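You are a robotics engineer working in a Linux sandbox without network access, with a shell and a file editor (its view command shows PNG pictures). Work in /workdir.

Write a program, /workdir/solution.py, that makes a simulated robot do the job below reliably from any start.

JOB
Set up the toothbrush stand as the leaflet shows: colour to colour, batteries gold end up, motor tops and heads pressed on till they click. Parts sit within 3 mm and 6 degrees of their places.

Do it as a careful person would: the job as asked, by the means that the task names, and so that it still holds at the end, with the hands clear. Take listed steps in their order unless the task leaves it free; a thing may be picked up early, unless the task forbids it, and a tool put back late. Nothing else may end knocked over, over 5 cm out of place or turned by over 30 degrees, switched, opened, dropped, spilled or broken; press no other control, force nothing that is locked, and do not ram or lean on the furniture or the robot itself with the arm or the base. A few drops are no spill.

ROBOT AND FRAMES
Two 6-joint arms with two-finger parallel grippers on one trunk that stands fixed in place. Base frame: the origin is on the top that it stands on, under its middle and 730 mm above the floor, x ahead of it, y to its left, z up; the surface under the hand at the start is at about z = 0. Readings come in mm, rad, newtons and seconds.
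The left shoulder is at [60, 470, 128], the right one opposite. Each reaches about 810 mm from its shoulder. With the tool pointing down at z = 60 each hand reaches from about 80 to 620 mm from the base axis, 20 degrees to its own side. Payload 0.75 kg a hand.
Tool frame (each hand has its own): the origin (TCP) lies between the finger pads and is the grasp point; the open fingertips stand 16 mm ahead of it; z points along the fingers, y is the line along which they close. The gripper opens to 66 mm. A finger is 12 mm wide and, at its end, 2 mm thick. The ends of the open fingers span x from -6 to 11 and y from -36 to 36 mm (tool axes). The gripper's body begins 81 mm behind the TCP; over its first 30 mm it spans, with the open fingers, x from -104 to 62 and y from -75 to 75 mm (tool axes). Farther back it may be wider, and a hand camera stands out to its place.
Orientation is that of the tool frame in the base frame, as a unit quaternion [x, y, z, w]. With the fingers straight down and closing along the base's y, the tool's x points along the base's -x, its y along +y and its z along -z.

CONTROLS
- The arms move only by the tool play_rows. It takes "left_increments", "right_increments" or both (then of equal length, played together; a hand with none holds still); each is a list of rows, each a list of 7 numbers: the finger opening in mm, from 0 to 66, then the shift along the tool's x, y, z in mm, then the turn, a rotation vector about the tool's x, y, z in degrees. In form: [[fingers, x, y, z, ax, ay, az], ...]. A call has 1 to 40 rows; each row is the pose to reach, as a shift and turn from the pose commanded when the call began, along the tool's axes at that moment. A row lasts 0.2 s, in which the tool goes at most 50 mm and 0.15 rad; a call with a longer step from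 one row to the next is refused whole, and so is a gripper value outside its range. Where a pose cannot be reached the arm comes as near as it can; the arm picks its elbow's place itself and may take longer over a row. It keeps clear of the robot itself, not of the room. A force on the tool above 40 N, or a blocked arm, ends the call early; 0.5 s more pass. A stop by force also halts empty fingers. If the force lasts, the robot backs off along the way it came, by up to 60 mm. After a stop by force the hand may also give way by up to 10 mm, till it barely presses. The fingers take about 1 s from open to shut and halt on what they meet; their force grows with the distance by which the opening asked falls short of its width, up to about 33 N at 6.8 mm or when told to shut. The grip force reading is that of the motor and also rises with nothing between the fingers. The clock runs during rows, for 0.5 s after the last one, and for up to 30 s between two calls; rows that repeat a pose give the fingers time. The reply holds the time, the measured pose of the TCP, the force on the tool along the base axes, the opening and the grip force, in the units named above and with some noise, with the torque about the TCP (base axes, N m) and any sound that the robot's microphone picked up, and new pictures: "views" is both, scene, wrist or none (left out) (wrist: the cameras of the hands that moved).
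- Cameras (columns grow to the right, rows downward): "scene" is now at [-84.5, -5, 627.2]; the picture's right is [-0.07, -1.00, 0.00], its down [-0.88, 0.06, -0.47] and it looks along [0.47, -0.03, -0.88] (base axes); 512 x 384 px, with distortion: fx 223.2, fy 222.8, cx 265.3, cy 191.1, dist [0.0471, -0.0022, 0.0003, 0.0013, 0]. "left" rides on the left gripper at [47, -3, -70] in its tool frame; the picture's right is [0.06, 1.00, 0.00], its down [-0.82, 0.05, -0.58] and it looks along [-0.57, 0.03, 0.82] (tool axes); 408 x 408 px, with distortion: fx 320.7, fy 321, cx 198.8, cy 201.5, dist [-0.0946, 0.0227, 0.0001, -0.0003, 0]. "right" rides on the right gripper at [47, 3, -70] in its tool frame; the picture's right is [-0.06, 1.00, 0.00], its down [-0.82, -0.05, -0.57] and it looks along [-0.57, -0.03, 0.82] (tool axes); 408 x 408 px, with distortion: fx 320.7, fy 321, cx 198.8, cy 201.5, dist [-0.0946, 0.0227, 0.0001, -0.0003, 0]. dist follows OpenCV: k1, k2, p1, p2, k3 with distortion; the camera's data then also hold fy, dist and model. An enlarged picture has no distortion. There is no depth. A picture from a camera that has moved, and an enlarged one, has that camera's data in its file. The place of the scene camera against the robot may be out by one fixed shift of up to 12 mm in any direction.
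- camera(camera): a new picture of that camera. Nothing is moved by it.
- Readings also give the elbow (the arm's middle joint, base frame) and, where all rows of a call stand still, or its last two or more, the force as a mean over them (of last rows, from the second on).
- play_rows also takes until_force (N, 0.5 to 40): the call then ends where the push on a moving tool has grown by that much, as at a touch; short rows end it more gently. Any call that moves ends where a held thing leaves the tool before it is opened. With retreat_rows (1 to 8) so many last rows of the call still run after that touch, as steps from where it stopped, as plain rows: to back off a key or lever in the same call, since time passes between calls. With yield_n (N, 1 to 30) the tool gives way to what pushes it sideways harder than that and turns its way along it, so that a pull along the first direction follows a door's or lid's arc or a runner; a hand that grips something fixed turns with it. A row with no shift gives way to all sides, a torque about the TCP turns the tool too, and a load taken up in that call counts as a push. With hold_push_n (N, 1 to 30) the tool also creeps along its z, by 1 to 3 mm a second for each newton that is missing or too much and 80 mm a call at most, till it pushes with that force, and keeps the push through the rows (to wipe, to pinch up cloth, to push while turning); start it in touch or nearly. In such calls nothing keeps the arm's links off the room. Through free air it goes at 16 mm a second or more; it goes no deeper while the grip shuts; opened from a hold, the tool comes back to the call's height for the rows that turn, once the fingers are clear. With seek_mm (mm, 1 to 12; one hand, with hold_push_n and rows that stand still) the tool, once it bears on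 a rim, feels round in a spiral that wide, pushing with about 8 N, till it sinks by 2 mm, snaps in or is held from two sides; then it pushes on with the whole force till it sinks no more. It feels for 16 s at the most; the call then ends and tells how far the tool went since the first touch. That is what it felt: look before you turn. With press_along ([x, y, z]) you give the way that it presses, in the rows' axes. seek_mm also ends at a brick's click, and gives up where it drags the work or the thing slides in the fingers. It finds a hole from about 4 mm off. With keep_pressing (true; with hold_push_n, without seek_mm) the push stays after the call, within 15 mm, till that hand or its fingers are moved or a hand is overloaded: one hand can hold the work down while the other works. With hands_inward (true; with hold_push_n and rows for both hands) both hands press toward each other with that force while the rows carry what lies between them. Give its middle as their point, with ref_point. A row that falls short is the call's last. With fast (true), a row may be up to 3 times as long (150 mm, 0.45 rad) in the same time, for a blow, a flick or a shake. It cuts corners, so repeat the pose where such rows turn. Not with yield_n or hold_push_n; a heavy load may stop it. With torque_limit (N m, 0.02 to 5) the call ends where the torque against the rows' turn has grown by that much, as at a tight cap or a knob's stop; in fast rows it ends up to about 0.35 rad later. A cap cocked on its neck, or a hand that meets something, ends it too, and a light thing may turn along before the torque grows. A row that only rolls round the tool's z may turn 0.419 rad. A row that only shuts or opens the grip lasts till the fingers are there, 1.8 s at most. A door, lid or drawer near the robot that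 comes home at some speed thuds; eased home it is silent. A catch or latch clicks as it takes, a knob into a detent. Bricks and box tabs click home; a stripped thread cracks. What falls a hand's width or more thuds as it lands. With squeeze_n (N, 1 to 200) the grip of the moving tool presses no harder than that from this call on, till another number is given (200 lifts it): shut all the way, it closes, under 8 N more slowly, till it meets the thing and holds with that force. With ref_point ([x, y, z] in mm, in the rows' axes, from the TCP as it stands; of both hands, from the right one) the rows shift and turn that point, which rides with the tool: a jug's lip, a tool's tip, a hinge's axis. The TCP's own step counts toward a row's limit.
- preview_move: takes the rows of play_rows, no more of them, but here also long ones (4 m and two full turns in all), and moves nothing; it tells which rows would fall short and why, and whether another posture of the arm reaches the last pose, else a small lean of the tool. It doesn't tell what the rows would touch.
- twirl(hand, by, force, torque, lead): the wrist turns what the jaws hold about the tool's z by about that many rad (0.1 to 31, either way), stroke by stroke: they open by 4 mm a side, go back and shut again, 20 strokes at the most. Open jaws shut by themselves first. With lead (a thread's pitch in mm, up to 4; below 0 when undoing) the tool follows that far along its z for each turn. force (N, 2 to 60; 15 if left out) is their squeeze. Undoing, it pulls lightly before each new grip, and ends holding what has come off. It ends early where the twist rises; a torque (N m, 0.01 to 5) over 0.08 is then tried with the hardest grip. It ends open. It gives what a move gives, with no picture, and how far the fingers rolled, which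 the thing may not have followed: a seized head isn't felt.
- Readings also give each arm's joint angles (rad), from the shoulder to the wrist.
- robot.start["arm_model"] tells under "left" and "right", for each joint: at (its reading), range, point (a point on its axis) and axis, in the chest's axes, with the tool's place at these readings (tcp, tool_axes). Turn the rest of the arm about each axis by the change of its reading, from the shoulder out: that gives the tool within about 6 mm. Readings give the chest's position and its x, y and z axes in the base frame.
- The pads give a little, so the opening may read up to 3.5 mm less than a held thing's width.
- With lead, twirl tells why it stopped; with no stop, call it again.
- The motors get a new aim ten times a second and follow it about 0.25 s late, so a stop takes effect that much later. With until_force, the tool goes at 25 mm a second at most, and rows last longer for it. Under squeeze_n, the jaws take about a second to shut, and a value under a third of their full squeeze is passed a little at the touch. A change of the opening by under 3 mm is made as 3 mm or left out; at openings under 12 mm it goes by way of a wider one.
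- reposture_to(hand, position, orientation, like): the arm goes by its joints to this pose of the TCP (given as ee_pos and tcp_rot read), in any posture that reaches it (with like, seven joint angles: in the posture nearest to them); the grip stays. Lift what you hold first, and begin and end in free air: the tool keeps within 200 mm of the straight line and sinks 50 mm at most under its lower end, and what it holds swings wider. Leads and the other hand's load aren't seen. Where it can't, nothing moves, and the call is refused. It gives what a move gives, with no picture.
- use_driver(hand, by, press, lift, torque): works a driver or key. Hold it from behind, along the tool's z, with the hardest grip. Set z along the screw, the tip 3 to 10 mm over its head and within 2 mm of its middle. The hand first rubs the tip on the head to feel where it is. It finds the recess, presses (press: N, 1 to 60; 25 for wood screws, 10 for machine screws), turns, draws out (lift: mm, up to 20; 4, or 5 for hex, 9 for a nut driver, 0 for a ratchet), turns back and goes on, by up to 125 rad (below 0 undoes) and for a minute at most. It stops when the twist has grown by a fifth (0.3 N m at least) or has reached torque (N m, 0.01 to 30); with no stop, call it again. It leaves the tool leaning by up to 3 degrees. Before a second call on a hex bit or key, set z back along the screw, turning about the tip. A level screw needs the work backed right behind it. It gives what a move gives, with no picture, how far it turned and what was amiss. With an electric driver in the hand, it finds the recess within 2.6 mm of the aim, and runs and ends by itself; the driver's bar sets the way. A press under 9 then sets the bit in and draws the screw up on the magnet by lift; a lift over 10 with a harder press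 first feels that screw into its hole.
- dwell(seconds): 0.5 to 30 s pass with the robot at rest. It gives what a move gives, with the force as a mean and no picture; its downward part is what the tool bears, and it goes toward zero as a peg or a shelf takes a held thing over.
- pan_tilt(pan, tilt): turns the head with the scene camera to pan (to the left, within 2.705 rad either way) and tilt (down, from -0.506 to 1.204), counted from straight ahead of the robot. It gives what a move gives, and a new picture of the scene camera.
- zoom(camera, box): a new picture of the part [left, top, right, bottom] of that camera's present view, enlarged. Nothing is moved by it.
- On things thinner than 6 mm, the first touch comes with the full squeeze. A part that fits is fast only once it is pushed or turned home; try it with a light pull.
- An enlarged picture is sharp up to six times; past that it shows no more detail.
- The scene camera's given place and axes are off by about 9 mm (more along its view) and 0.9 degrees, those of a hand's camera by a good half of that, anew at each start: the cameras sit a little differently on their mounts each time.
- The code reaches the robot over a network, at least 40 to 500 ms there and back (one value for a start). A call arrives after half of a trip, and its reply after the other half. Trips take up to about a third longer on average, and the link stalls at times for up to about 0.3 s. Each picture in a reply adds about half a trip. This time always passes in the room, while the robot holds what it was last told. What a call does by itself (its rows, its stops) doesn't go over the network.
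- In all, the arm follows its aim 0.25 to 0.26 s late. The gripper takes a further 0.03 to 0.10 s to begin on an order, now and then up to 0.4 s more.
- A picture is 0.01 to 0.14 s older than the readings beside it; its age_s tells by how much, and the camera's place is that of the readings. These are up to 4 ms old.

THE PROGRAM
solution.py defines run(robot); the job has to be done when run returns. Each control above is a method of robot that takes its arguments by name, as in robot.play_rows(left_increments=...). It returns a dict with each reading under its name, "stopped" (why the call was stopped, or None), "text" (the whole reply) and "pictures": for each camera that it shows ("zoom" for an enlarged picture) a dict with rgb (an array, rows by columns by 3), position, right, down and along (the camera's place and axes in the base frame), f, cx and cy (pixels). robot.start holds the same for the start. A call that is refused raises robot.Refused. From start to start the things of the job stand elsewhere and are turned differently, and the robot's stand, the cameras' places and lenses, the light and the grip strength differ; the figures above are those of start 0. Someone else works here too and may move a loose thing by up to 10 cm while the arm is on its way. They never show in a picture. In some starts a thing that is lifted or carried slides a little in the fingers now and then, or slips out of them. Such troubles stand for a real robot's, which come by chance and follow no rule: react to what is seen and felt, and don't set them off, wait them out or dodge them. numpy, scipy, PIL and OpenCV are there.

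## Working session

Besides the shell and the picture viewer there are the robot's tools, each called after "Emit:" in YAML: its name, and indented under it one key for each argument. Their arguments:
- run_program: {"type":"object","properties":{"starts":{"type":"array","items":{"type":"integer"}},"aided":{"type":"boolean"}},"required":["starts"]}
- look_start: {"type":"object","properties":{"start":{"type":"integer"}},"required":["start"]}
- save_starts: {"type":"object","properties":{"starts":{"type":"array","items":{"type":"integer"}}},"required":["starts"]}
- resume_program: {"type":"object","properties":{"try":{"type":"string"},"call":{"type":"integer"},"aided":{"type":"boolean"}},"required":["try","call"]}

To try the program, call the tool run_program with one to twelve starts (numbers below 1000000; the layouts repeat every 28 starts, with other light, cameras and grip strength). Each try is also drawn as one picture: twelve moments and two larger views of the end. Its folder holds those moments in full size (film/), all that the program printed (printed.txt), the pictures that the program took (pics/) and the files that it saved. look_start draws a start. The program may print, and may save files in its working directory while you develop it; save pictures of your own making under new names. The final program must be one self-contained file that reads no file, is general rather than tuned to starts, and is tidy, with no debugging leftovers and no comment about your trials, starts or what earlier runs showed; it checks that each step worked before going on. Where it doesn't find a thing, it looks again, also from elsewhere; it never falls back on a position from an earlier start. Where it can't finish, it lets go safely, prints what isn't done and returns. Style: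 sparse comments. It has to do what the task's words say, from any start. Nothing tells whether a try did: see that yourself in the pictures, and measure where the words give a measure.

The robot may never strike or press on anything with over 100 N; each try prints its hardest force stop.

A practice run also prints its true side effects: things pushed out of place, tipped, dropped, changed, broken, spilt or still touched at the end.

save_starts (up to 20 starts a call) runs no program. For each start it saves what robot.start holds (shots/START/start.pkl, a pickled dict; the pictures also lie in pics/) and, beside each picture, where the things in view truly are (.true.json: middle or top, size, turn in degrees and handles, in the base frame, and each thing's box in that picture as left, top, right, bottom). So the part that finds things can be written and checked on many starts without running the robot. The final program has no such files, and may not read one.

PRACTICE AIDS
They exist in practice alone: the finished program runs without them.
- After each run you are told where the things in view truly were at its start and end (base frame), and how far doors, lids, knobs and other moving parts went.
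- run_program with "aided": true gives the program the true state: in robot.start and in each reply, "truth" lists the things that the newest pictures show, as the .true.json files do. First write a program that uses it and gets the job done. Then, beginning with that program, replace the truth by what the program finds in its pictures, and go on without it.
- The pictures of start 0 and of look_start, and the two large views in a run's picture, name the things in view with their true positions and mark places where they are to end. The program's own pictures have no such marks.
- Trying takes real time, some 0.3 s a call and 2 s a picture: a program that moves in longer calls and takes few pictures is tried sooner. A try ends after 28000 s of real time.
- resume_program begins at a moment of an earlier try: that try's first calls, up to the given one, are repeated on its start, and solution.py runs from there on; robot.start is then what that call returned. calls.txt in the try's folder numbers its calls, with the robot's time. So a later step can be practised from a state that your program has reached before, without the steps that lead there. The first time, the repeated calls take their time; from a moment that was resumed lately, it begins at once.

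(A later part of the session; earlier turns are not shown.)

```bash
cd /workdir && cat src/08_plan.py
```

```text
# Planning: grasps, places to set a part down on the way, and routes that keep clear.

TURNS = flat(0, 0, np.arange(24)[:, None] * 15 * DEG)
BODY = np.array(  # spheres (x, y, z, radius) round the rail, the cameras and the wrist
    [(x, y, -90, 17) for x in (-20, -2, 16) for y in range(-60, 61, 20)]
    + [(51, y, -83, 17) for y in (-6, 6)] + [(34, 0, -92, 14)]
    + [(x, y, z, 20) for x, z in ((-88, -108), (-88, -122), (-64, -112), (-40, -110)) for y in (-9, 9)]
    + [(0, 0, z, 42) for z in (-125, -160, -200)], float)
GRASPS = {  # heights on the axis with their costs, bites (how far the fingers pass the axis), squeeze
    "beaker": ({62: 0, 48: 0.2, 30: 1}, (9, 6), 18),
    "tube": ({88: 0, 65: 0.2, 40: 0.5}, (8, 5.5), 20),
    "handle": ({70: 0, 58: 0.2, 42: 0.4, 15: 1}, (9, 6), 30),
    "battery": ({45: 0, 36: 1, 22: 1}, (6.5, 4.6), 25),
    "top": ({21: 0, 14: 0.2, 54: 4}, (9, 6), 33),
    "head": ({13: 0, 9: 0.5}, (6.5, 4.6), 33)}
TILTS = np.array([0] + [s * a for a in (15, 30, 40, 50, 60, 75, 90, 115, 135) for s in (-1, 1)]) * DEG
EYE, SIGHT = np.array([47.0, 0, -70]), unit(np.array([-0.33, 0, 0.94]))
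GAP = 5.0
RELAY_COST = 5.0


@functools.lru_cache(64)
def hand_spheres(opening):
    """Points on the fingers and spheres round the rest of the hand, in the tool frame."""
    z = np.array([16, 11, 5, -2, -10, -18, -27, -36, -46, -58, -70])
    x0, x1, inner, outer = (np.interp(-z, [-16, 36, 50, 75], column) for column in
                            ([-1.4, -20.2, -26, -26], [8.5, 23, 30, 32], [0, 5.1, 6.3, 6.3], [1.8, 23.3, 29, 32]))
    finger = [np.c_[x0 + (x1 - x0) * a, side * (opening / 2 + y), z, 0 * z]
              for a in (0, 0.5, 1) for y in (inner, outer) for side in (1, -1)]
    return np.vstack(finger + [BODY])


def grasp_width(part, grasps):
    """How wide the part is between the fingers, for tool poses in its frame."""
    height = point(grasps, PAD)[..., 2]
    if part.kind != "tube":
        return 2 * np.interp(height, *part.girth.T)
    thin, wide = (np.interp(height, TUBE[:, 0], TUBE[:, k]) for k in (1, 2))
    return 2 * np.hypot(thin * grasps[..., 0, 1], (wide + 1.5) * grasps[..., 1, 1])


def grasp_table(part):
    """Tool poses in the part's frame, by variant and azimuth, with their costs."""
    heights, bites, _ = GRASPS[part.kind]
    tools, costs = [], []
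    for (height, cost), tilt, bite in itertools.product(heights.items(), TILTS, bites):
        depth = min((bite - 5 * abs(np.cos(tilt))) / max(abs(np.sin(tilt)), 0.01), bites[0])
        if bite == bites[0] or abs(tilt) > 35 * DEG:
            R = turn(EY * tilt) @ DOWN
            tools.append(pose(R, EZ * height - R @ [3.5, 0, 16 - max(depth, 0)]))
            costs.append(cost + 0.7 * (bite != bites[0]))
    up = part.pose()[2, :3]
    level = np.arctan2(up[1], up[0]) if part.kind != "tube" and abs(up[2]) < 0.9 else 0
    tools = TURNS @ flat(0, 0, level) @ np.array(tools)[:, None]
    costs = np.array(costs)[:, None] + np.zeros(len(TURNS))
    across = np.abs(tools[..., 0, 1])
    tips = point(tools, PAD)[..., 2]
    if part.kind in ("top", "head", "battery"):
        sights = [unit(point(tools, EYE - EZ * back) - part.spot)[..., 2] for back in (0, 45)]
        costs += np.maximum(16 - np.arccos(np.abs(sights).max(0)) / DEG, 0) / 2
    if part.kind == "handle" and part.faced:
        costs[(across > 0.7) & (np.abs(tips - 54) < 11)] = np.inf
    if part.kind == "tube":
        costs += 2.5 * across * (tips > 45)
        costs[np.minimum(across, np.abs(tools[..., 1, 1])) > 0.1 + 0.3 * (tips < 45)] = np.inf
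    for width in np.unique(grasp_width(part, tools).round()):
        at = grasp_width(part, tools).round() == width
        spheres = hand_spheres(width)
        spheres = spheres[spheres[:, 2] < -5]
        points = apply(tools[at], spheres[:, :3])
        room = np.min([block_distance(block, points) for block in part.shape.blocks], 0) - spheres[:, 3]
        costs[at] += np.where(room.min(1) < -0.5, np.inf, 0)
    return tools, costs


def opening_for(part, grasps):
    """An opening with which the fingers pass all that the part has above the grasp."""
    width = grasp_width(part, grasps)
    across, along = np.abs(grasps[..., 0, 1]), np.abs(grasps[..., 1, 1])
    passes = np.abs(grasps[..., 2, 2]) > 0.8
    if part.kind == "head":
        width = np.maximum(width, 2 * (10.5 * across + 7 * along) * passes + 2)
    if part.kind == "tube":
        width = np.maximum(width, 43 * along * passes)
    return np.minimum(np.ceil(width / 2 + GAP) * 2, FULL_OPENING)


class Planner:
    def __init__(self, scene):
        self.scene = scene
        self.own = [post(0, z, r, at=arm.mount[:2, 3]) for arm in scene.arms
                    for z, r in ((30, 108), (190, 80))] + [post(0, 700, 45, at=(-20, 0))]
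        self.shunned = []

    def room(self, points, radii, but=(), most=20.0):
        """The least distance of each row of spheres from the table and all that stands on it."""
        radii = np.broadcast_to(radii, points.shape[:-1])
        room = np.minimum(points[..., 2] - radii + 1.5, most)
        room = np.minimum(room, self.scene.far_edge - points[..., 0] - radii)
        near = points[..., 2] - radii < 220 + most
        for thing in self.scene.known(but):
            corners = apply(thing.pose(), thing.shape.corners[::4])
            low, high = corners.min(0) - most - 5, corners.max(0) + most + 5
            at = near.copy() if thing is not self.scene.leaflet else np.ones_like(near)
            for k in range(3):
                at &= (points[..., k] + radii > low[k]) & (points[..., k] - radii < high[k])
            if at.any():
                gap = thing.distance(points[at]) - radii[at] + 1.5 * (thing in self.scene.boards)
                room[at] = np.minimum(room[at], gap - 4 * (thing is self.scene.leaflet))
        at = points[..., 0] - radii < 170 + most
        for block in self.own:
            room[at] = np.minimum(room[at], block_distance(block, points[at]) - radii[at])
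        return room.min(-1)

    def hand_room(self, tools, opening, but=()):
        spheres = hand_spheres(opening)
        return self.room(apply(tools, spheres[:, :3]), spheres[:, 3], but)

    @staticmethod
    def posture_cost(hand, tools, lift=45, slack=0):
        cost = 0
        for T in (tools, moved(tools, EZ * lift)):
            q = hand.solve(T)
            elbow, roll, pitch, spin = np.moveaxis(q[..., 2:], -1, 0)
            x, y, _ = np.moveaxis(point(T, -EZ * HAND), -1, 0)
            margin = np.minimum(np.minimum(q - LOW, HIGH - q).min(-1), pitch - 12 * DEG)
            bad = (elbow < STRETCHED + (4 - slack) / 100) | (margin < (8 - slack) * DEG) | (x < -5 * slack)
            strain = np.array([2 * (1.06 - elbow), 2 * (25 * DEG - margin), 2 * (0.7 - pitch),
                               (100 - x) / 40, (abs(y) - 560) / 25]).clip(0).sum(0)
            cost = cost + np.where(bad, np.inf, strain + 0.15 * roll ** 2 + 0.02 * spin ** 2)
        return cost

    def tool_costs(self, tools, openings, but, base=0, slack=0):
        """For each hand, the cost of having the tool at these poses; `slack` eases the limits."""
        costs = np.full((2,) + tools.shape[:-2], np.inf)
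        at = np.isfinite(base + np.zeros(tools.shape[:-2])) & (tools[..., 2, 2] < 0.05 + slack / 30)
        at &= point(tools, (-30, 0, -95))[..., 2] > 40 - 2 * slack
        costs[:, at] = [self.posture_cost(hand, tools[at], slack=slack) for hand in self.scene.arms]
        openings = np.broadcast_to(openings, at.shape)
        for opening in np.unique(openings[at]):
            at = np.isfinite(costs).any(0) & (openings == opening)
            if at.any():
                room = self.hand_room(tools[at], opening, but)
                costs[:, at] += np.where(room > 1.5 - slack, 12 / np.maximum(room, 1) ** 1.5, np.inf)
        return costs

    def spots(self, part, goal):
        """Free places on flat ground: near the part, near its goal and between the arms."""
        scene = self.scene
        grid = np.mgrid[145:471:15, -440:561:15, :1].reshape(3, -1).T.astype(float)
        grid = grid[scene.on_table(grid, 60)]
        span = part.girth[:, 1].max() + 12
        grid[:, 2] = scene.ground(grid)
        grid = grid[(scene.ground(grid, span) == scene.ground(grid, -span)) & (grid[:, 2] < PLATE_Z)]
        over = grid[:, None] + EZ * [[14], [60]]
        room = np.min([t.distance(over[:, 0] + EZ * 0).clip(0, 120) if t not in scene.boards else
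                       np.min([block_distance(b, apply(inverse(t.pose()), over[:, 0]))
                               for b in t.shape.blocks[1:]], 0) + 25
                       for t in scene.known([part])] + [block_distance(b, over[:, 1]) for b in self.own], 0)
        for spot in self.shunned[-3:]:
            room[np.linalg.norm(grid - spot, axis=1) < 70] = 0
        here, there = part.pose()[:3, 3], goal[:3, 3]
        spots = []
        for anchor in (here, (here + there) / 2, there, (200, 0, 0), (220, 120, 0), (220, -120, 0)):
            merit = np.where(room > span + 12, room.clip(0, 90), -np.inf) \
                - 0.25 * np.linalg.norm(grid - anchor, axis=1)
            if np.isfinite(merit.max()):
                spots.append(grid[merit.argmax()])
                room[np.linalg.norm(grid - spots[-1], axis=1) < 50] = 0
        return spots

    def taking_costs(self, part, grasps, base, but):
        """For each hand, the cost of these grasps of the part where it is now."""
        tools = part.pose() @ grasps
        costs = self.tool_costs(tools, opening_for(part, grasps), but, base) + base

        def apart(T):
            return np.linalg.norm(tools[..., :3, :3] - T[:3, :3], axis=(2, 3))

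        costs += [0.05 * apart(hand.pose()) for hand in self.scene.arms]
        return costs + sum(3 * (apart(failed) < 0.5) for failed in part.shunned)

    def plan_twist(self, part):
        """The best grasp for turning a part where it stands, in the form that plan() gives."""
        grasps, base = grasp_table(part)
        costs = self.taking_costs(part, grasps, base, [part]) + 2 * (1 + grasps[..., 2, 2]) \
            + (1 + unit(point(grasps, EYE)[..., :2])[..., 0])
        k, v, a = np.unravel_index(costs.argmin(), costs.shape)
        return costs.min(), self.scene.arms[k], grasps[v, a], None

    def plan(self, part, goal, aside=False, ignore=()):
        """The cheapest way to bring the part to the goal; with `aside`, via some free place.

        Returns the cost, the hand, the grasp, and the poses to go on to, each with the cost
        that is left from there. The first of these poses are the goal's TURNS.
        """
        but = [part, *ignore]
        grasps, base = grasp_table(part)
        openings = opening_for(part, grasps)
        tilt = np.arctan2(grasps[:, 0, 2, 0], -grasps[:, 0, 2, 2])[:, None]
        take = self.taking_costs(part, grasps, base, but)
        if not np.isfinite(take).any():
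            return np.inf, None, None, None
        rolled = (np.arange(24)[:, None] + np.arange(24)) % 24
        poses, tables, left = [], [], []

        def add(T, extra, cost_left):
            costs = self.tool_costs(T @ grasps, openings, but, np.where(np.isfinite(base).any(1), 0, np.inf)[:, None])
            poses.append(T @ TURNS)
            tables.append(np.moveaxis((costs + extra)[..., rolled], 2, 0))
            left.append(np.full(24, float(cost_left)))

        def best():
            for _ in range(3):
                held = np.array([(t + v[:, None, None, None]).min(0) for t, v in zip(tables, left)])
                for t, v in list(zip(tables, left))[1:]:
                    np.minimum(v, (t + base + held.min(0)).min((1, 2, 3)) + RELAY_COST, out=v)
            total = take + held[int(aside):].min(0, initial=np.inf)
            k, v, a = np.unravel_index(total.argmin(), take.shape)
            rest = np.concatenate([left[0] + (np.inf if aside else 0)] + left[1:])
            return total.min(), self.scene.arms[k], grasps[v, a], (np.vstack(poses), rest)

        add(goal, insertion_cost(part, grasps), 0)
        step = 12 if part.kind == "tube" else 1 if part.kind in ("beaker", "battery", "top") else 24
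        left[0][np.arange(24) % step > 0] = np.inf
        if best()[0] < RELAY_COST + 1.5:
            return best()
        spots, unknown = self.spots(part, goal), 4 * RELAY_COST if aside else np.inf
        for spot in spots:
            add(pose(p=spot), 0.3 * tilt ** 2, unknown)
        if best()[0] > 3 * RELAY_COST + aside * RELAY_COST:
            for spot, heading in itertools.product(spots[:3], TURNS[::3]):
                add(lying(part, heading, spot), 1.0, unknown + RELAY_COST)
        return best()

    def way_out(self, T, opening, but=()):
        """The direction in which the open hand comes free best: back along the fingers, or up."""
        ways = unit(np.array([-T[:3, 2], EZ - T[:3, 2], EZ]))
        tools = moved(T, ways[:, None] * np.arange(8, 50, 8)[:, None])
        room = self.hand_room(tools, opening, but).min(1).clip(None, 6) - [0, 0.5, 1]
        room -= 20 * np.isinf([self.posture_cost(hand, tools[:, -1], 0) for hand in self.scene.arms]).all(0)
        return ways[room.argmax()]

    def clearing(self, hand, T, opening, other):
        """The nearest pose on the way out from T where the hand may rise and change its opening."""
        ways = unit(np.array([-T[:3, 2], EZ - T[:3, 2], EZ]))
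        openings = np.unique(np.linspace(opening, other, 4).round())

        def headroom(tools):
            above = moved(tools[..., None, :, :], EZ * np.arange(0, 130, 16)[:, None])
            return np.min([self.hand_room(above, width).min(-1) for width in openings], 0)

        if headroom(T) > 4:
            return T
        far = np.arange(0, 150, 10)
        tools = moved(T, ways[:, None] * far[:, None])
        passing = np.minimum.accumulate(self.hand_room(tools, round(opening)), 1)
        merit = headroom(tools).clip(-6, 6) + 4 * passing.clip(None, 2) - far / 50 \
            - 30 * (far > 0) * np.isinf(self.posture_cost(hand, tools, 0, 3))
        return tools[np.unravel_index(merit.argmax(), merit.shape)]

    def carried(self, hand, opening):
        """The spheres of the hand and of what it holds."""
        spheres = hand_spheres(round(opening))
        if hand.held:
            beads, radii = hand.held.beads()
            spheres = np.vstack([spheres, np.c_[apply(hand.held.local, beads), radii * 1.2 + 1]])
        return spheres

    def route(self, hand, T, opening):
        """Joint readings for a way to the tool pose T that keeps clear of everything."""
        spheres, start = self.carried(hand, opening), hand.pose()

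        def raised(T, lift):
            T = moved(T, EZ * lift)
            x, y, z = point(T, -EZ * HAND) - hand.mount[:3, 3]
            excess = np.hypot(x, y) - np.sqrt(max(578 ** 2 - z * z, 1))
            return moved(T, -unit(np.array([x, y, 0])) * max(excess, 0)) if lift else T

        def between(a, b, detour):
            stops = [a] + [np.r_[aloft[:3], q[3:]] for q in (a, b) if detour] + [b]
            return np.vstack([np.linspace(q, r, 2 + int(np.abs(r - q).max() / 0.03))[1:]
                              for q, r in zip(stops, stops[1:])])

        ways, aloft = [], hand.solve(pose(DOWN, (280, hand.sign * 220, 250)))
        heights = (0, 30, 70, 120, 180)
        for detour, *lifts in sorted(itertools.product((0, 400), heights, heights), key=sum):
            if detour and any(ample > -8 and least > -0.5 for ample, least, _ in ways):
                break
            a, b = raised(start, lifts[0]), raised(T, lifts[1])
            path = np.vstack([hand.line(a), between(hand.solve(a), hand.solve(b), detour), hand.line(T, b)])
            path = np.vstack([hand.q, np.clip(path, LOW + 2 * DEG, HIGH - 2 * DEG)])
            if np.abs(np.diff(path, axis=0)).max() > 0.5:
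                continue
            frames = [hand.parent.pose() @ F for F in links(path + hand.offset())]
            points = apply(frames[-1], spheres[:, :3])
            room = self.room(points, spheres[:, 3], [hand.held])
            room = np.minimum(room, self.room(apply(frames[2], EX * [[150], [200], [250]]), 38, [hand.held]))
            gone = np.r_[0, np.cumsum(np.linalg.norm(np.diff(points, axis=0), axis=2).max(1))]
            need = np.minimum(room[0] + 0.15 * (gone - 30).clip(0), room[-1] + 0.15 * (gone[-1] - gone - 30).clip(0))
            ways.append(((room - need.clip(None, 16)).min(), (room - need.clip(None, 2)).min(), path))
            if ways[-1][0] > -1:
                return path
        _, least, path = max(ways, key=lambda way: way[0] + 3 * min(way[1], 0), default=(0, -9, None))
        if least < -1.5:
            note('route', len(ways), least, start[:3, 3], T[:3, 3])  #D
            raise Trouble("no free way for the " + hand.side + " hand")
        return path

    def viewpoint(self, at, side=None, busy=None, shunned=(), ranges=(165, 210)):
        """A hand and a tool pose from which its camera sees a point, if given from that side."""
        best = np.inf, None, None
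        around, tilt, far = (v.ravel() for v in np.meshgrid(
            np.arange(24) * 15 * DEG, np.array([10, -5, -20]) * DEG, ranges))
        R = about(EZ, around) @ about(EY, tilt) @ DOWN
        sight = R @ SIGHT
        tools = pose(R, at - sight * far[:, None] - R @ EYE)
        room = self.hand_room(tools, FULL_OPENING)
        cost = np.where(room > 15, far / 200, np.inf)
        steps = at - sight[:, None] * np.arange(35, 140, 8)[:, None]
        cost += 3 * (self.room(steps, 0, self.scene.boards) < 8)
        if side is not None:
            cost += 6 * (1 + unit(sight * [1, 1, 0]) @ side) + 3 * (1 + sight @ side)
        for T in shunned:
            cost += 5 * np.maximum(unit(sight * [1, 1, 0]) @ unit(T[:3, :3] @ SIGHT * [1, 1, 0]) - 0.5, 0)
        for hand in self.scene.arms:
            costs = cost + self.posture_cost(hand, tools, 0) + 0.2 * (hand is not busy)
            if costs.min() < best[0]:
                best = costs.min(), hand, tools[costs.argmin()]
        return best[1:]


def lying(part, heading, spot):
    """The pose of a part that lies on its side at a spot."""
    T = heading @ pose(turn(EY * (np.pi / 2 - 0.053 * (part.kind == "beaker"))))
    return moved(T, spot + EZ * np.interp(part.shape.middle[2], *part.girth.T)
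                 - T[:3, :3] @ part.shape.middle)


def insertion_cost(part, grasps):
    """A tool that is near the part's axis pushes straight, and its camera has to see the seat."""
    tilt = np.arctan2(grasps[..., 2, 0], -grasps[..., 2, 2])
    cost = (tilt / (30 * DEG)) ** 2 * {"top": 2.5, "head": 1.5}.get(part.kind, 0.6)
    x, _, z = np.moveaxis(point(inverse(grasps), -6 * EZ) - EYE, -1, 0)
    cost += (np.maximum(np.abs(np.arctan2(-x, z) - 35 * DEG) - 22 * DEG, 0) / (4 * DEG)) ** 2
    if part.kind == "handle":
        cost += 0.6 * (1 + unit(point(grasps, EYE)[..., :2])[..., 0])
    if part.kind == "top":
        cost += np.where(point(grasps, PAD)[..., 2] > 35, np.inf, 0)
    return cost + 3 * np.maximum(tilt, 0)
```

```bash
cd /workdir && cat src/09_job.py
```

```text
# The job.

STEPS = (("beaker", "tube"), ("handle",), ("battery",), ("top",), ("head",))
SEAT_Z = {"battery": 42.0, "top": 77.5, "head": 45.0}
ENTRY = {"beaker": 8.0, "tube": 16.0, "handle": 28.0, "battery": 36.0, "top": 14.5, "head": 14.0}
SYMMETRY = {"handle": 2 * np.pi, "head": 2 * np.pi, "tube": np.pi}
SNAPPING = ("top", "head")
TABLE = np.array([[120, -480, 0], [120, 620, 0], [580, -480, 60], [580, 640, 60]])
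MAX_TURNS = 10
SURE_TURN = 1.7 * DEG


class Job:
    def __init__(self, robot):
        self.belief = Belief()
        self.hands = [Hand(self.belief, robot, side) for side in ("left", "right")]
        for hand in self.hands:
            hand.pair = self.hands
        self.head = Head(self.belief, robot)
        self.scene = Scene(self.belief, self.head, self.hands)
        self.planner = Planner(self.scene)
        self.busy, self.reviewed, self.trying = None, None, None

    def part(self, kind, colour):
        return next((p for p in self.scene.parts if (p.kind, p.colour) == (kind, colour)), None)

    def seat(self, part):
        """The thing that takes the part, and the pose that the part is to have."""
        stand = self.scene.stand
        if part.kind in SEAT_Z:
            base = self.part("top" if part.kind == "head" else "handle", part.colour or "red")
            at = EZ * SEAT_Z[part.kind]
            T = base.pose() if base.state == "set" else self.seat(base)[1]
        else:
            base, T, spots = stand, stand.pose(), {"beaker": BEAKER_AT, "tube": TUBE_AT}
            at = (*(spots.get(part.kind) or (SOCKET_X, ROW[part.colour])), FLOOR_Z)
        return base, pose(frame(T[:3, 2], stand.pose()[:3, 0]), point(T, at))

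    def offset(self, part):
        """How far the part is from its seat: sideways, upward, in tilt and in turn."""
        T = inverse(self.seat(part)[1]) @ part.pose()
        turned = wrap(yaw_of(T), SYMMETRY[part.kind]) if part.kind in SYMMETRY else 0.0
        return np.hypot(*point(T, EZ * ENTRY[part.kind])[:2]), T[2, 3], tilt_of(T), turned

    def is_home(self, part):
        aside, up, tilt, _ = self.offset(part)
        return aside < 5 and up < 3.5 and tilt < 6 * DEG and (part.clicked or part.kind not in SNAPPING)

    def knows_turn(self, part):
        return self.belief.doubt(self.scene.stand, part)[5, 5] < SURE_TURN ** 2

    def riders(self, part):
        """The parts that sit in or on the part."""
        near = [p for p in self.scene.parts if p.parent is part]
        return near + [rider for p in near for rider in self.riders(p)]

    # Looking

    def survey(self):
        """Checks with the scene camera that all is still in place, and seeks what is not."""
        scene, view = self.scene, self.head.view(TABLE)
        if scene.top is None:
            scene.find_table(view)
        seen = scene.observe(view)
        if scene.stand.state != "lost" and not seen[scene.stand] and scene.search_again(view, scene.stand):
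            seen = scene.observe(view)
        for part in scene.parts:
            in_stand = part.parent is scene.stand and not self.riders(part)
            if seen.get(part) is False and (part.state == "loose" or in_stand and seen[scene.stand]):
                self.lose(part)
                note('LOST', part.name)  #D
        for thing in scene.fixtures + scene.parts:
            if thing.state == "lost":
                self.find(view, thing)
        note('survey', snap(scene, view, '', seen), 'missing', [t.name for t in scene.fixtures + scene.parts if t.state == 'lost'])  #D

    def find(self, view, thing):
        """Looks for a lost thing on the table; one that has been in a hand, also in its seat."""
        last = thing.pose()
        if self.scene.search(view, thing):
            return True
        if thing.turns and self.is_due(thing) and self.scene.try_at(view, thing, self.seat(thing)[1]):
            if self.is_home(thing):
                self.settle_in(thing)
            return True
        thing.put(None, last)
        return False

    def glance(self):
        """A quick check that no loose part has left its place."""
        loose = [part for part in self.scene.parts if part.state == "loose"]
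        view = self.head.view(np.array([point(part.pose(), part.spot) for part in loose]), 600)
        for part in loose:
            if self.scene.has_gone(view, part):
                note('GLANCE', part.name, snap(self.scene, view, 'glance'))  #D
                raise Trouble("the " + part.name + " has been moved")

    def look(self, hand, thing, zoom=1.0, at=None):
        """Takes a picture with the hand's camera. Returns whether the thing is where it should be."""
        view = hand.view(point(thing.pose(), thing.shape.middle if at is None else at), zoom)
        before = dump_look(self.scene, view, hand, thing)  #D
        if not hand.held and zoom == 1:
            self.scene.see_fingers(view, hand)
        if hand.held:
            hand.held.loosen(spread(0.2, [0.4, 0.4, 0.4 * (not hand.held.shape.is_round)]),
                             pose(p=inverse(hand.held.local)[:3, 3]))
        seen = self.scene.observe(view, thing)
        report_look(self.scene, view, hand, thing, seen, before)  #D
        if seen.get(thing) or thing is self.scene.stand:
            return seen.get(thing)
        if thing.state == "loose" and thing.parent is None and self.scene.search_again(view, thing):
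            note('  searched', True, snap(self.scene, view, 'again'))  #D
            return True
        if thing.kind == "tube" and thing.parent is self.scene.stand \
                and self.scene.search_again(view, thing, self.seat(thing)[1]):
            note('  searched seat', snap(self.scene, view, 'again'))  #D
            self.settle_in(thing)
            return True
        return seen.get(thing)

    def confirm(self, hand, part, zoom=1.0, at=None):
        seen = self.look(hand, part, zoom, at)
        if seen is False:
            self.lose(part)
            raise Trouble("the " + part.name + " has gone")
        return seen

    def lose(self, part):
        for thing in self.riders(part)[::-1] + [part]:
            thing.hang_on(None)
            thing.state = "lost"
        for hand in self.hands:
            hand.held = None if hand.held is part else hand.held

    def calibrate(self, hand):
        """Shows the stand to the hand's camera in several postures, to learn the arm's errors."""
        stand = self.scene.stand
        middle = point(stand.pose(), (-10, 0, 20))
        heading = np.arctan2(*(middle - hand.mount[:3, 3])[1::-1])
        for roll, lean, far in ((0, 0, 310), (70, 15, 270), (-70, 15, 270), (0, -15, 290)):
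            R = turn(EZ * heading) @ turn(EY * -lean * DEG) @ turn(EZ * roll * DEG) @ DOWN
            T = pose(R, middle - R @ (EYE + far * SIGHT))
            if np.isfinite(self.planner.posture_cost(hand, T, 0)) \
                    and self.planner.hand_room(T, FULL_OPENING) > 18:
                self.travel(hand, T, FULL_OPENING)
                self.look(hand, stand)
        note('calibrated', hand.errors[:6] / DEG, hand.camera.local[:3, 3] - hand.eye[:3, 3])  #D

    def inspect(self, part):
        """Looks at a part from close by, and from more sides until its front is known."""
        tried = []
        for _ in range(4):
            side = None
            if not part.faced and not part.unseen.all():
                side = unit(part.pose()[:3, :3] @ CIRCLE[part.unseen].sum(0))
            elif part.state == "set" and part.kind != "tube":
                side = -part.pose()[:3, 0]
            hand, T = self.planner.viewpoint(point(part.pose(), part.spot), side, self.busy, tried)
            if hand is None or side is not None and side[2] < -0.5:
                return
            self.travel(hand, T, FULL_OPENING)
            tried.append(T)
            if self.confirm(hand, part) and part.faced and (part.state != "set" or self.knows_turn(part)):
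                return

    def review(self):
        """Measures anew how the parts on the stand are turned."""
        parts = [p for p in self.scene.parts if p.state == "set" and p.kind in SYMMETRY]
        for part in parts:
            part.loosen(spread(0, [0, 0, 2 if part.kind == "head" else 4]))
        for part in parts:
            if not self.knows_turn(part):
                self.inspect(part)
        note('REVIEW', [(p.name, '%.1f' % (self.offset(p)[3] / DEG), '%.1f' % (self.belief.doubt(self.scene.stand, p)[5, 5] ** .5 / DEG)) for p in parts])  #D

    def seek(self, part):
        """Looks for a lost part with the hands' cameras: where it was last, then all round."""
        scene, last = self.scene, part.pose()[:3, 3] * [1, 1, 0]
        places = [last] * 2 * int(last.any())
        for thing in scene.known(scene.parts + [scene.leaflet]):
            places += list(apply(thing.pose(), np.array([[50, 60, 0], [50, -60, 0], [-70, 0, 0]])))
        tried = []
        for place in places:
            hand, T = self.planner.viewpoint(place, None, self.busy, tried[-1:], (230, 290))
            if hand:
                self.travel(hand, T, FULL_OPENING)
                tried.append(T)
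                view = hand.view()
                scene.observe(view)
                found = self.find(view, part)
                note('  seek', part.name, found, snap(scene, view, 'seek'))  #D
                if found:
                    return
        part.turns += MAX_TURNS // 2

    # Moving

    def park(self):
        if self.busy:
            self.travel(self.busy, self.busy.park, FULL_OPENING)
        self.busy = None

    def travel(self, hand, T, opening):
        if self.busy is not hand:
            self.park()
        self.busy = hand
        if hand.held:
            hand.drive(self.planner.route(hand, T, hand.opening), 0.8)
            return
        before, start = hand.opening, hand.pose()
        out = self.planner.clearing(hand, start, before, opening)
        if out is not start:
            hand.drive(hand.line(out), 0.5)
        over = self.planner.clearing(hand, T, opening, before)
        hand.drive(self.planner.route(hand, over, max(opening, before)), 1, opening)
        if over is not T:
            hand.drive(hand.line(T), 0.5)

    def grasp(self, part, plan):
        """Shuts a hand on the part as plan() advises. Returns the hand and the rest of the plan."""
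        seen = False
        for attempt in range(3):
            cost, hand, grasp, onward = plan()
            if np.isinf(cost):
                raise Trouble("no grasp for the " + part.name)
            width = grasp_width(part, grasp)
            opening = opening_for(part, grasp)
            way = self.planner.way_out(part.pose() @ grasp, opening)
            hover = moved(part.pose() @ grasp, way * 45)
            note('plan %s cost %.1f %s tilt %d at %.0f' % (part.name, cost, hand.side, np.arctan2(grasp[2, 0], -grasp[2, 2]) / DEG, point(grasp, PAD)[2]), 'room %.1f' % self.planner.hand_room(part.pose() @ grasp, opening, [part]))  #D
            self.trying = part, hover
            far, turned = hand.error(hover)
            if far < 10 and turned < 0.1 and abs(hand.grip - opening) < 3:
                break
            self.travel(hand, hover, opening)
            if part.state == "loose" and not attempt:
                self.glance()
            seen = self.confirm(hand, part)
        for far, within in ((18, 2.5), (0, 1.5)):
            hand.settle(moved(part.pose() @ grasp, way * far), within, speed=0.3)
            seen = self.confirm(hand, part, 1.4) or seen
            if not seen and len(part.shunned) < 2:
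                raise Trouble("the " + part.name + " cannot be made out")
            if hand.error(moved(part.pose() @ grasp, way * far))[0] > 8:
                raise Trouble("the " + part.name + " has moved")
        hand.settle(part.pose() @ grasp, 1.5, speed=0.3)
        note('at grasp', difference(part.pose() @ grasp, hand.pose()) / spread(1, 1))  #D
        reply = hand.set_grip(0, squeeze_n=GRASPS[part.kind][2])
        note('closed %.1f want %.1f' % (hand.opening, width), reply[hand.side + '_grasp_force'])  #D
        if not max(width - 5, 1) < hand.opening < width + 2.5:
            hand.set_grip(opening)
            raise Trouble("missed the " + part.name)
        self.hold(hand, part)
        return hand, onward

    @staticmethod
    def hold(hand, part):
        """The fingers have shut on the part, which centres it between them."""
        T = inverse(hand.pose()) @ part.pose()
        height = point(inverse(T), PAD)[2]
        R = frame(T[:3, 2] * [1, 0, 1], T[:3, 0])
        part.put(hand, pose(R, point(T, EZ * height) * [1, 0, 1] - R[:, 2] * height))
        part.loosen(spread([1.5, 0.4, 1.5], [1, 3, 0 if part.shape.is_round else 3]), part.pinch())
        part.state, part.clicked = "held", False
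        hand.held, hand.width = part, hand.opening

    def choose(self, hand, poses, left):
        """Which of the poses suits the part as it now sits in the hand."""
        part = hand.held
        tools = poses @ inverse(part.local)
        opening = opening_for(part, inverse(part.local))
        costs = self.planner.tool_costs(tools, opening, [part], left, 3)[self.hands.index(hand)] + left
        costs += 0.05 * np.linalg.norm(tools[:, :3, :3] - hand.pose()[:3, :3], axis=(1, 2))
        if np.isinf(costs.min()):
            raise Trouble("nowhere to put the " + part.name)
        return costs.argmin()

    def lower(self, hand, place, entry):
        """Lowers the held part to the pose that place() gives, which it enters by `entry`."""
        part, aside = hand.held, np.zeros(3)
        within = 1.0 if entry and part.kind == "head" else 1.8

        def tool(height):
            return moved(place(), aside) @ pose(p=EZ * height) @ inverse(part.local)

        def off():
            return difference(moved(place(), aside), part.pose())

        def hover():
            for _ in range(6):
                if np.hypot(*off()[:2]) > 10 or np.linalg.norm(off()[3:]) > 12 * DEG:
                    self.travel(hand, tool(entry + 25), hand.opening)
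                    self.confirm(hand, part)
                hand.drive(hand.line(tool(entry + 6)), 0.3)
                self.confirm(hand, part, 1.3, np.zeros(3))
                note(' hover', off() / spread(1, 1))  #D
                miss = max(np.hypot(*off()[:2]) / within, np.linalg.norm(off()[3:]) / (1.5 * DEG))
                if miss < 1:
                    break
            if miss > 2.5:
                raise Trouble("the " + part.name + " cannot be lined up")

        self.travel(hand, tool(entry + 25), hand.opening)
        self.confirm(hand, part)
        for attempt in range(7):
            aside = turn(EZ * 2.4 * attempt) @ EX * (within + 0.6) * (attempt > 1)
            hover()
            hand.drive(hand.line(tool(entry - 8 if entry else -2)), 0.15, free=False)
            note(' entered', off() / spread(1, 1), hand.force)  #D
            if not entry:
                return
            if off()[2] > entry - 4 and part.kind not in SNAPPING:
                wiggle = moved(tool(entry - 7), np.vstack([CIRCLE[::30] * 4, -EZ]))
                hand.drive(hand.solve(wiggle), 0.1, free=False)
                note(' wiggled', off() / spread(1, 1), hand.force)  #D
            if off()[2] < entry - 2 and np.hypot(*off()[:2]) < 4.5:
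                hand.drive(hand.line(tool(1 if part.kind == "battery" else -2)), 0.2, free=False)
                note(' down', off() / spread(1, 1), hand.force)  #D
                if off()[2] < entry - 4:
                    return
            hand.drive(hand.line(moved(hand.pose(), EZ * (entry + 6 - off()[2]))), 0.3)
            self.seat(part)[0].loosen(spread([0.3, 0.3, 0], [0.3, 0.3, 0.3]))
        raise Trouble("the " + part.name + " does not go in")

    def press(self, hand):
        """Pushes the held part straight down, harder and harder, until it clicks."""
        q, part = hand.q, hand.held
        for force in (6, 10, 14, 18, 23, 29):
            if not part.clicked:
                hand.push(q, part.pose()[:3, 3], force)
                note(' press', force, difference(self.seat(part)[1], part.pose()) / spread(1, 1), hand.force, 'dq', (hand.q - q) / DEG)  #D

    def release(self, hand, base):
        part = hand.held
        opening = max(opening_for(part, inverse(part.local)), min(hand.opening + 9, FULL_OPENING))
        hand.set_grip(opening)
        part.hang_on(base)
        part.loosen(spread(0.7, [1.5, 1.5, 0 if part.shape.is_round else 1.5]))
        part.state, hand.held = "loose", None
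        way = self.planner.way_out(hand.pose(), opening)
        hand.drive(hand.line(moved(hand.pose(), way * 45)), 0.4)

    def bring(self, part, aside=False):
        """Moves the part one stage on: to its seat, or to where it can be gripped anew."""
        if not part.faced or tilt_of(part.pose()) > 0.1:
            self.inspect(part)
        if self.is_due(part) and self.is_home(part):
            self.settle_in(part)
            return
        hand, (poses, left) = self.grasp(
            part, lambda: self.planner.plan(part, self.seat(part)[1], aside or not part.faced))
        hand.drive(hand.line(moved(hand.pose(), EZ * 40)), 0.4)
        self.confirm(hand, part, 1.3)
        left[:len(TURNS)] += insertion_cost(part, inverse(part.local))
        k = self.choose(hand, poses, left)
        note('goes to', k // 24, poses[k][:3, 3], 'left %.1f' % left[k])  #D
        if k < len(TURNS):
            self.insert(hand, TURNS[k])
        else:
            self.set_down(hand, poses[k])

    def set_down(self, hand, place):
        """Lets the held part go at a free place, which is shunned from then on if that fails."""
        part = hand.held
        self.planner.shunned.append(place[:3, 3])
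        self.lower(hand, lambda: place, 0)
        self.planner.shunned.pop()
        self.release(hand, None)
        self.confirm(hand, part)

    def insert(self, hand, turned):
        part = hand.held
        self.lower(hand, lambda: self.seat(part)[1] @ turned, ENTRY[part.kind])
        if part.kind in SNAPPING:
            self.press(hand)
        if part.kind in ("tube", "handle"):
            self.reviewed = None
        self.scene.stand.loosen(spread([0.4, 0.4, 0], [0, 0, 0.2]))
        if part.kind in SEAT_Z:
            self.part("handle", part.colour).loosen(spread(0, [0, 0, 6]))
        self.release(hand, self.seat(part)[0])
        self.check(hand, part)

    def check(self, hand, part):
        """Sees whether the part that was just let go is in its seat."""
        if part.clicked:
            self.settle_in(part)
        seen = self.look(hand, part)
        note('SET', part.name, np.divide(self.offset(part), [1, 1, DEG, DEG]), part.clicked)  #D
        if part.clicked:
            return
        if not seen or not self.is_home(part):
            part.loosen(*part.slip())
            self.inspect(part)
            note('SET again', part.name, np.divide(self.offset(part), [1, 1, DEG, DEG]))  #D
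        if not self.is_home(part):
            part.hang_on(None)
            raise Trouble("the " + part.name + " is not home")
        self.settle_in(part)

    def settle_in(self, part):
        """Takes in that the part is in its seat, which leaves it little play."""
        base, seat = self.seat(part)
        part.hang_on(base)
        T = inverse(base.pose()) @ seat @ flat(0, 0, yaw_of(inverse(seat) @ part.pose()))
        play = {"beaker": 1.0, "tube": 1.5, "handle": 0.8, "battery": 0.6}.get(part.kind, 0.3)
        H = np.eye(6)[:5] / spread([play / 2, play / 2, 0.3], play)[:5, None]
        self.belief.fuse(base, part, T, H, np.zeros(5), np.eye(5))
        part.state = "set"

    def turns_of(self, part):
        heads = [p for p in self.riders(part) if p.kind == "head" and self.knows_turn(p)]
        return [self.offset(p)[3] for p in [part] + heads]

    def twist(self, part):
        """Turns a part in its seat, with the parts that ride on it, until they face the front."""
        turns = self.turns_of(part)
        share = (max(turns) + min(turns)) / 2 - turns[0]

        def error():
            return self.offset(part)[3] + share

        hand, _ = self.grasp(part, lambda: self.planner.plan_twist(part))
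        goal = part.pose() @ flat(0, 0, -error()) @ inverse(part.local)
        for _ in range(2):
            hand.drive(hand.line(goal), 0.2, free=False)
            note(' twisted', error() / DEG)  #D
            if abs(error()) < 0.7 * DEG:
                break
        self.release(hand, self.scene.stand)
        part.loosen(spread(0, [0, 0, 2]))
        self.settle_in(part)
        if not self.confirm(hand, part) or not self.knows_turn(part):
            self.inspect(part)
        note('TWISTED', part.name, error() / DEG)  #D

    def put_down(self, hand):
        """Sets the held part down at a free place: upright, lying, or else as it hangs."""
        part = hand.held
        R = part.pose()[:3, :3]
        hanging = pose(R, -EZ * (part.shape.corners @ R[2]).min())
        poses = np.array([(pose(p=spot) @ TURNS, [lying(part, T, spot) for T in TURNS], moved(TURNS @ hanging, spot))
                          for spot in self.planner.spots(part, part.pose())]).reshape(-1, 4, 4)
        left = np.resize(np.repeat([0.0, 4.0, 8.0], len(TURNS)), len(poses))
        self.set_down(hand, poses[self.choose(hand, poses, left)])

    def recover(self):
        """After a trouble: gets the hand empty and free, and takes stock."""
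        hand = self.busy
        if hand:
            part = hand.held
            if part and (part.clicked or self.riders(part)):
                self.release(hand, self.seat(part)[0])
                self.settle_in(part)
            hand.drive(hand.line(moved(hand.pose(), EZ * 45)), 0.4)
            if hand.held and hand.opening < min(hand.width / 2, 2):
                self.lose(part)
            elif hand.held:
                self.confirm(hand, part)
                self.put_down(hand)
        self.park()
        self.survey()

    # Deciding

    def is_due(self, part):
        """Whether all that has to be under the part is in place."""
        below = {"battery": ["handle"], "top": ["handle", "battery"], "head": ["top"]}.get(part.kind, [])
        return all(p and p.state == "set" for p in (self.part(kind, part.colour) for kind in below))

    def due_parts(self):
        """The parts of the first step that is not done and can still be worked at."""
        cells = [p for p in self.scene.parts if p.kind == "battery"]
        filled = [p.colour for p in cells if p.state == "set"]
        empty = [c for c in COLOURS if c not in filled and self.part("handle", c).state == "set"]
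        for cell in cells:
            if cell.state != "set":
                cell.colour = empty[0] if empty else None
        for kinds in STEPS:
            parts = [p for p in self.scene.parts if p.kind in kinds and p.state != "set"
                     and p.turns < MAX_TURNS and self.is_due(p)]
            if parts:
                return parts
        return []

    def askew(self):
        """A part on the stand that is known not to face the front."""
        for part in self.scene.parts:
            if part.kind in ("handle", "tube") and part.state == "set" and part.turns < MAX_TURNS:
                turns = self.turns_of(part)
                if np.abs(turns).max() > 3.8 * DEG and abs(max(turns) + min(turns)) > 3 * DEG \
                        and self.knows_turn(part):
                    return part
        return None

    def in_the_way(self, part):
        """A loose part that blocks the part's seat, or else one that keeps the hands off it."""
        goal = self.seat(part)[1]
        others = [p for p in self.scene.parts if p is not part and p.state == "loose" and p.turns < MAX_TURNS]
        column = apply(goal, np.vstack([part.shape.skin[0][::3] + EZ * z for z in (0, 30)]))
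        for other in others:
            if other.distance(column).min() < 4:
                return other
        return None

    def neighbour_to_move(self, part):
        goal, middle = self.seat(part)[1], point(part.pose(), part.shape.middle)
        others = [p for p in self.scene.parts if p is not part and p.state == "loose" and p.turns < MAX_TURNS]
        gaps = {p: p.distance(np.array([middle, goal[:3, 3]])).min() for p in others}
        near = sorted((p for p in others if gaps[p] < 110), key=gaps.get)
        for group in [[p] for p in near] + [near] * bool(near):
            if np.isfinite(self.planner.plan(part, goal, ignore=group)[0]):
                for other in group:
                    if np.isfinite(self.planner.plan(other, self.seat(other)[1], True)[0]):
                        return other
        return None

    def step(self):
        """Does the next thing that is to be done. False if there is none."""
        parts = self.due_parts()
        stage = parts[0].kind if parts else "end"
        if stage in ("head", "end") and stage != self.reviewed:
            checkpoint(self, self.scene.stand)  #D
            self.park()
            self.survey()
            self.review()
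            self.reviewed = stage
            return True
        part = self.askew() if stage == self.reviewed else None
        if part:
            checkpoint(self, part)  #D
            part.turns += 2
            self.twist(part)
        elif any(p.state == "loose" for p in parts):
            costs = {p: self.planner.plan(p, self.seat(p)[1])[0] for p in parts if p.state == "loose"}
            part = min(costs, key=lambda p: (bool(self.in_the_way(p)), costs[p], p.turns))
            checkpoint(self, part)  #D
            part.turns += 1
            other = self.in_the_way(part) or np.isinf(costs[part]) and self.neighbour_to_move(part)
            if other:
                note('ASIDE', other.name)  #D
                other.turns += 1
            self.bring(other or part, bool(other))
        elif parts:
            checkpoint(self, parts[0])  #D
            parts[0].turns += 1
            self.seek(parts[0])
        return bool(part or parts)

    def prepare(self):
        for hand in self.hands:
            hand.drive(hand.line(hand.park))
        self.survey()
        for hand in self.hands:
            self.calibrate(hand)

    def work(self):
        troubles, upset = 0, False
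        while troubles < 40:
            try:
                if upset:
                    self.recover()
                upset, self.trying = False, None
                if not self.step():
                    return
            except (Trouble, ValueError) as trouble:
                if self.trying and not upset:
                    self.trying[0].shunned.append(self.trying[1])
                note('TROUBLE', trouble, *[traceback.format_exc()] * isinstance(trouble, ValueError))  #D
                troubles, upset = troubles + 1, True

    def finish(self):
        """Lets go of what is still held, gets the hands clear and tells what is left undone."""
        for _ in range(3):
            try:
                if self.busy and self.busy.held:
                    self.recover()
                self.park()
                break
            except Trouble:
                self.back_off(self.busy)
        for part in self.scene.parts:
            if part.state != "set":
                print("Not done: the", part.name, "is not in its place.")
            elif abs(self.offset(part)[3]) > 6 * DEG:
                print("Not done: the", part.name, "does not face the front.")

    def back_off(self, hand):
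        """Lowers what the hand holds onto whatever is below, lets go of it and rises."""
        with contextlib.suppress(Trouble):
            if hand.held:
                height = apply(hand.held.pose(), hand.held.shape.corners)[:, 2].min()
                hand.feel_down(height)
        with contextlib.suppress(Trouble):
            if hand.held:
                self.release(hand, None)
            hand.drive(hand.line(moved(hand.pose(), EZ * 60)), 0.4)


def run(robot):
    job = Job(robot)
    try:
        job.prepare()
        job.work()
    except Exception as error:
        print("Giving up:", repr(error))
    job.finish()
```

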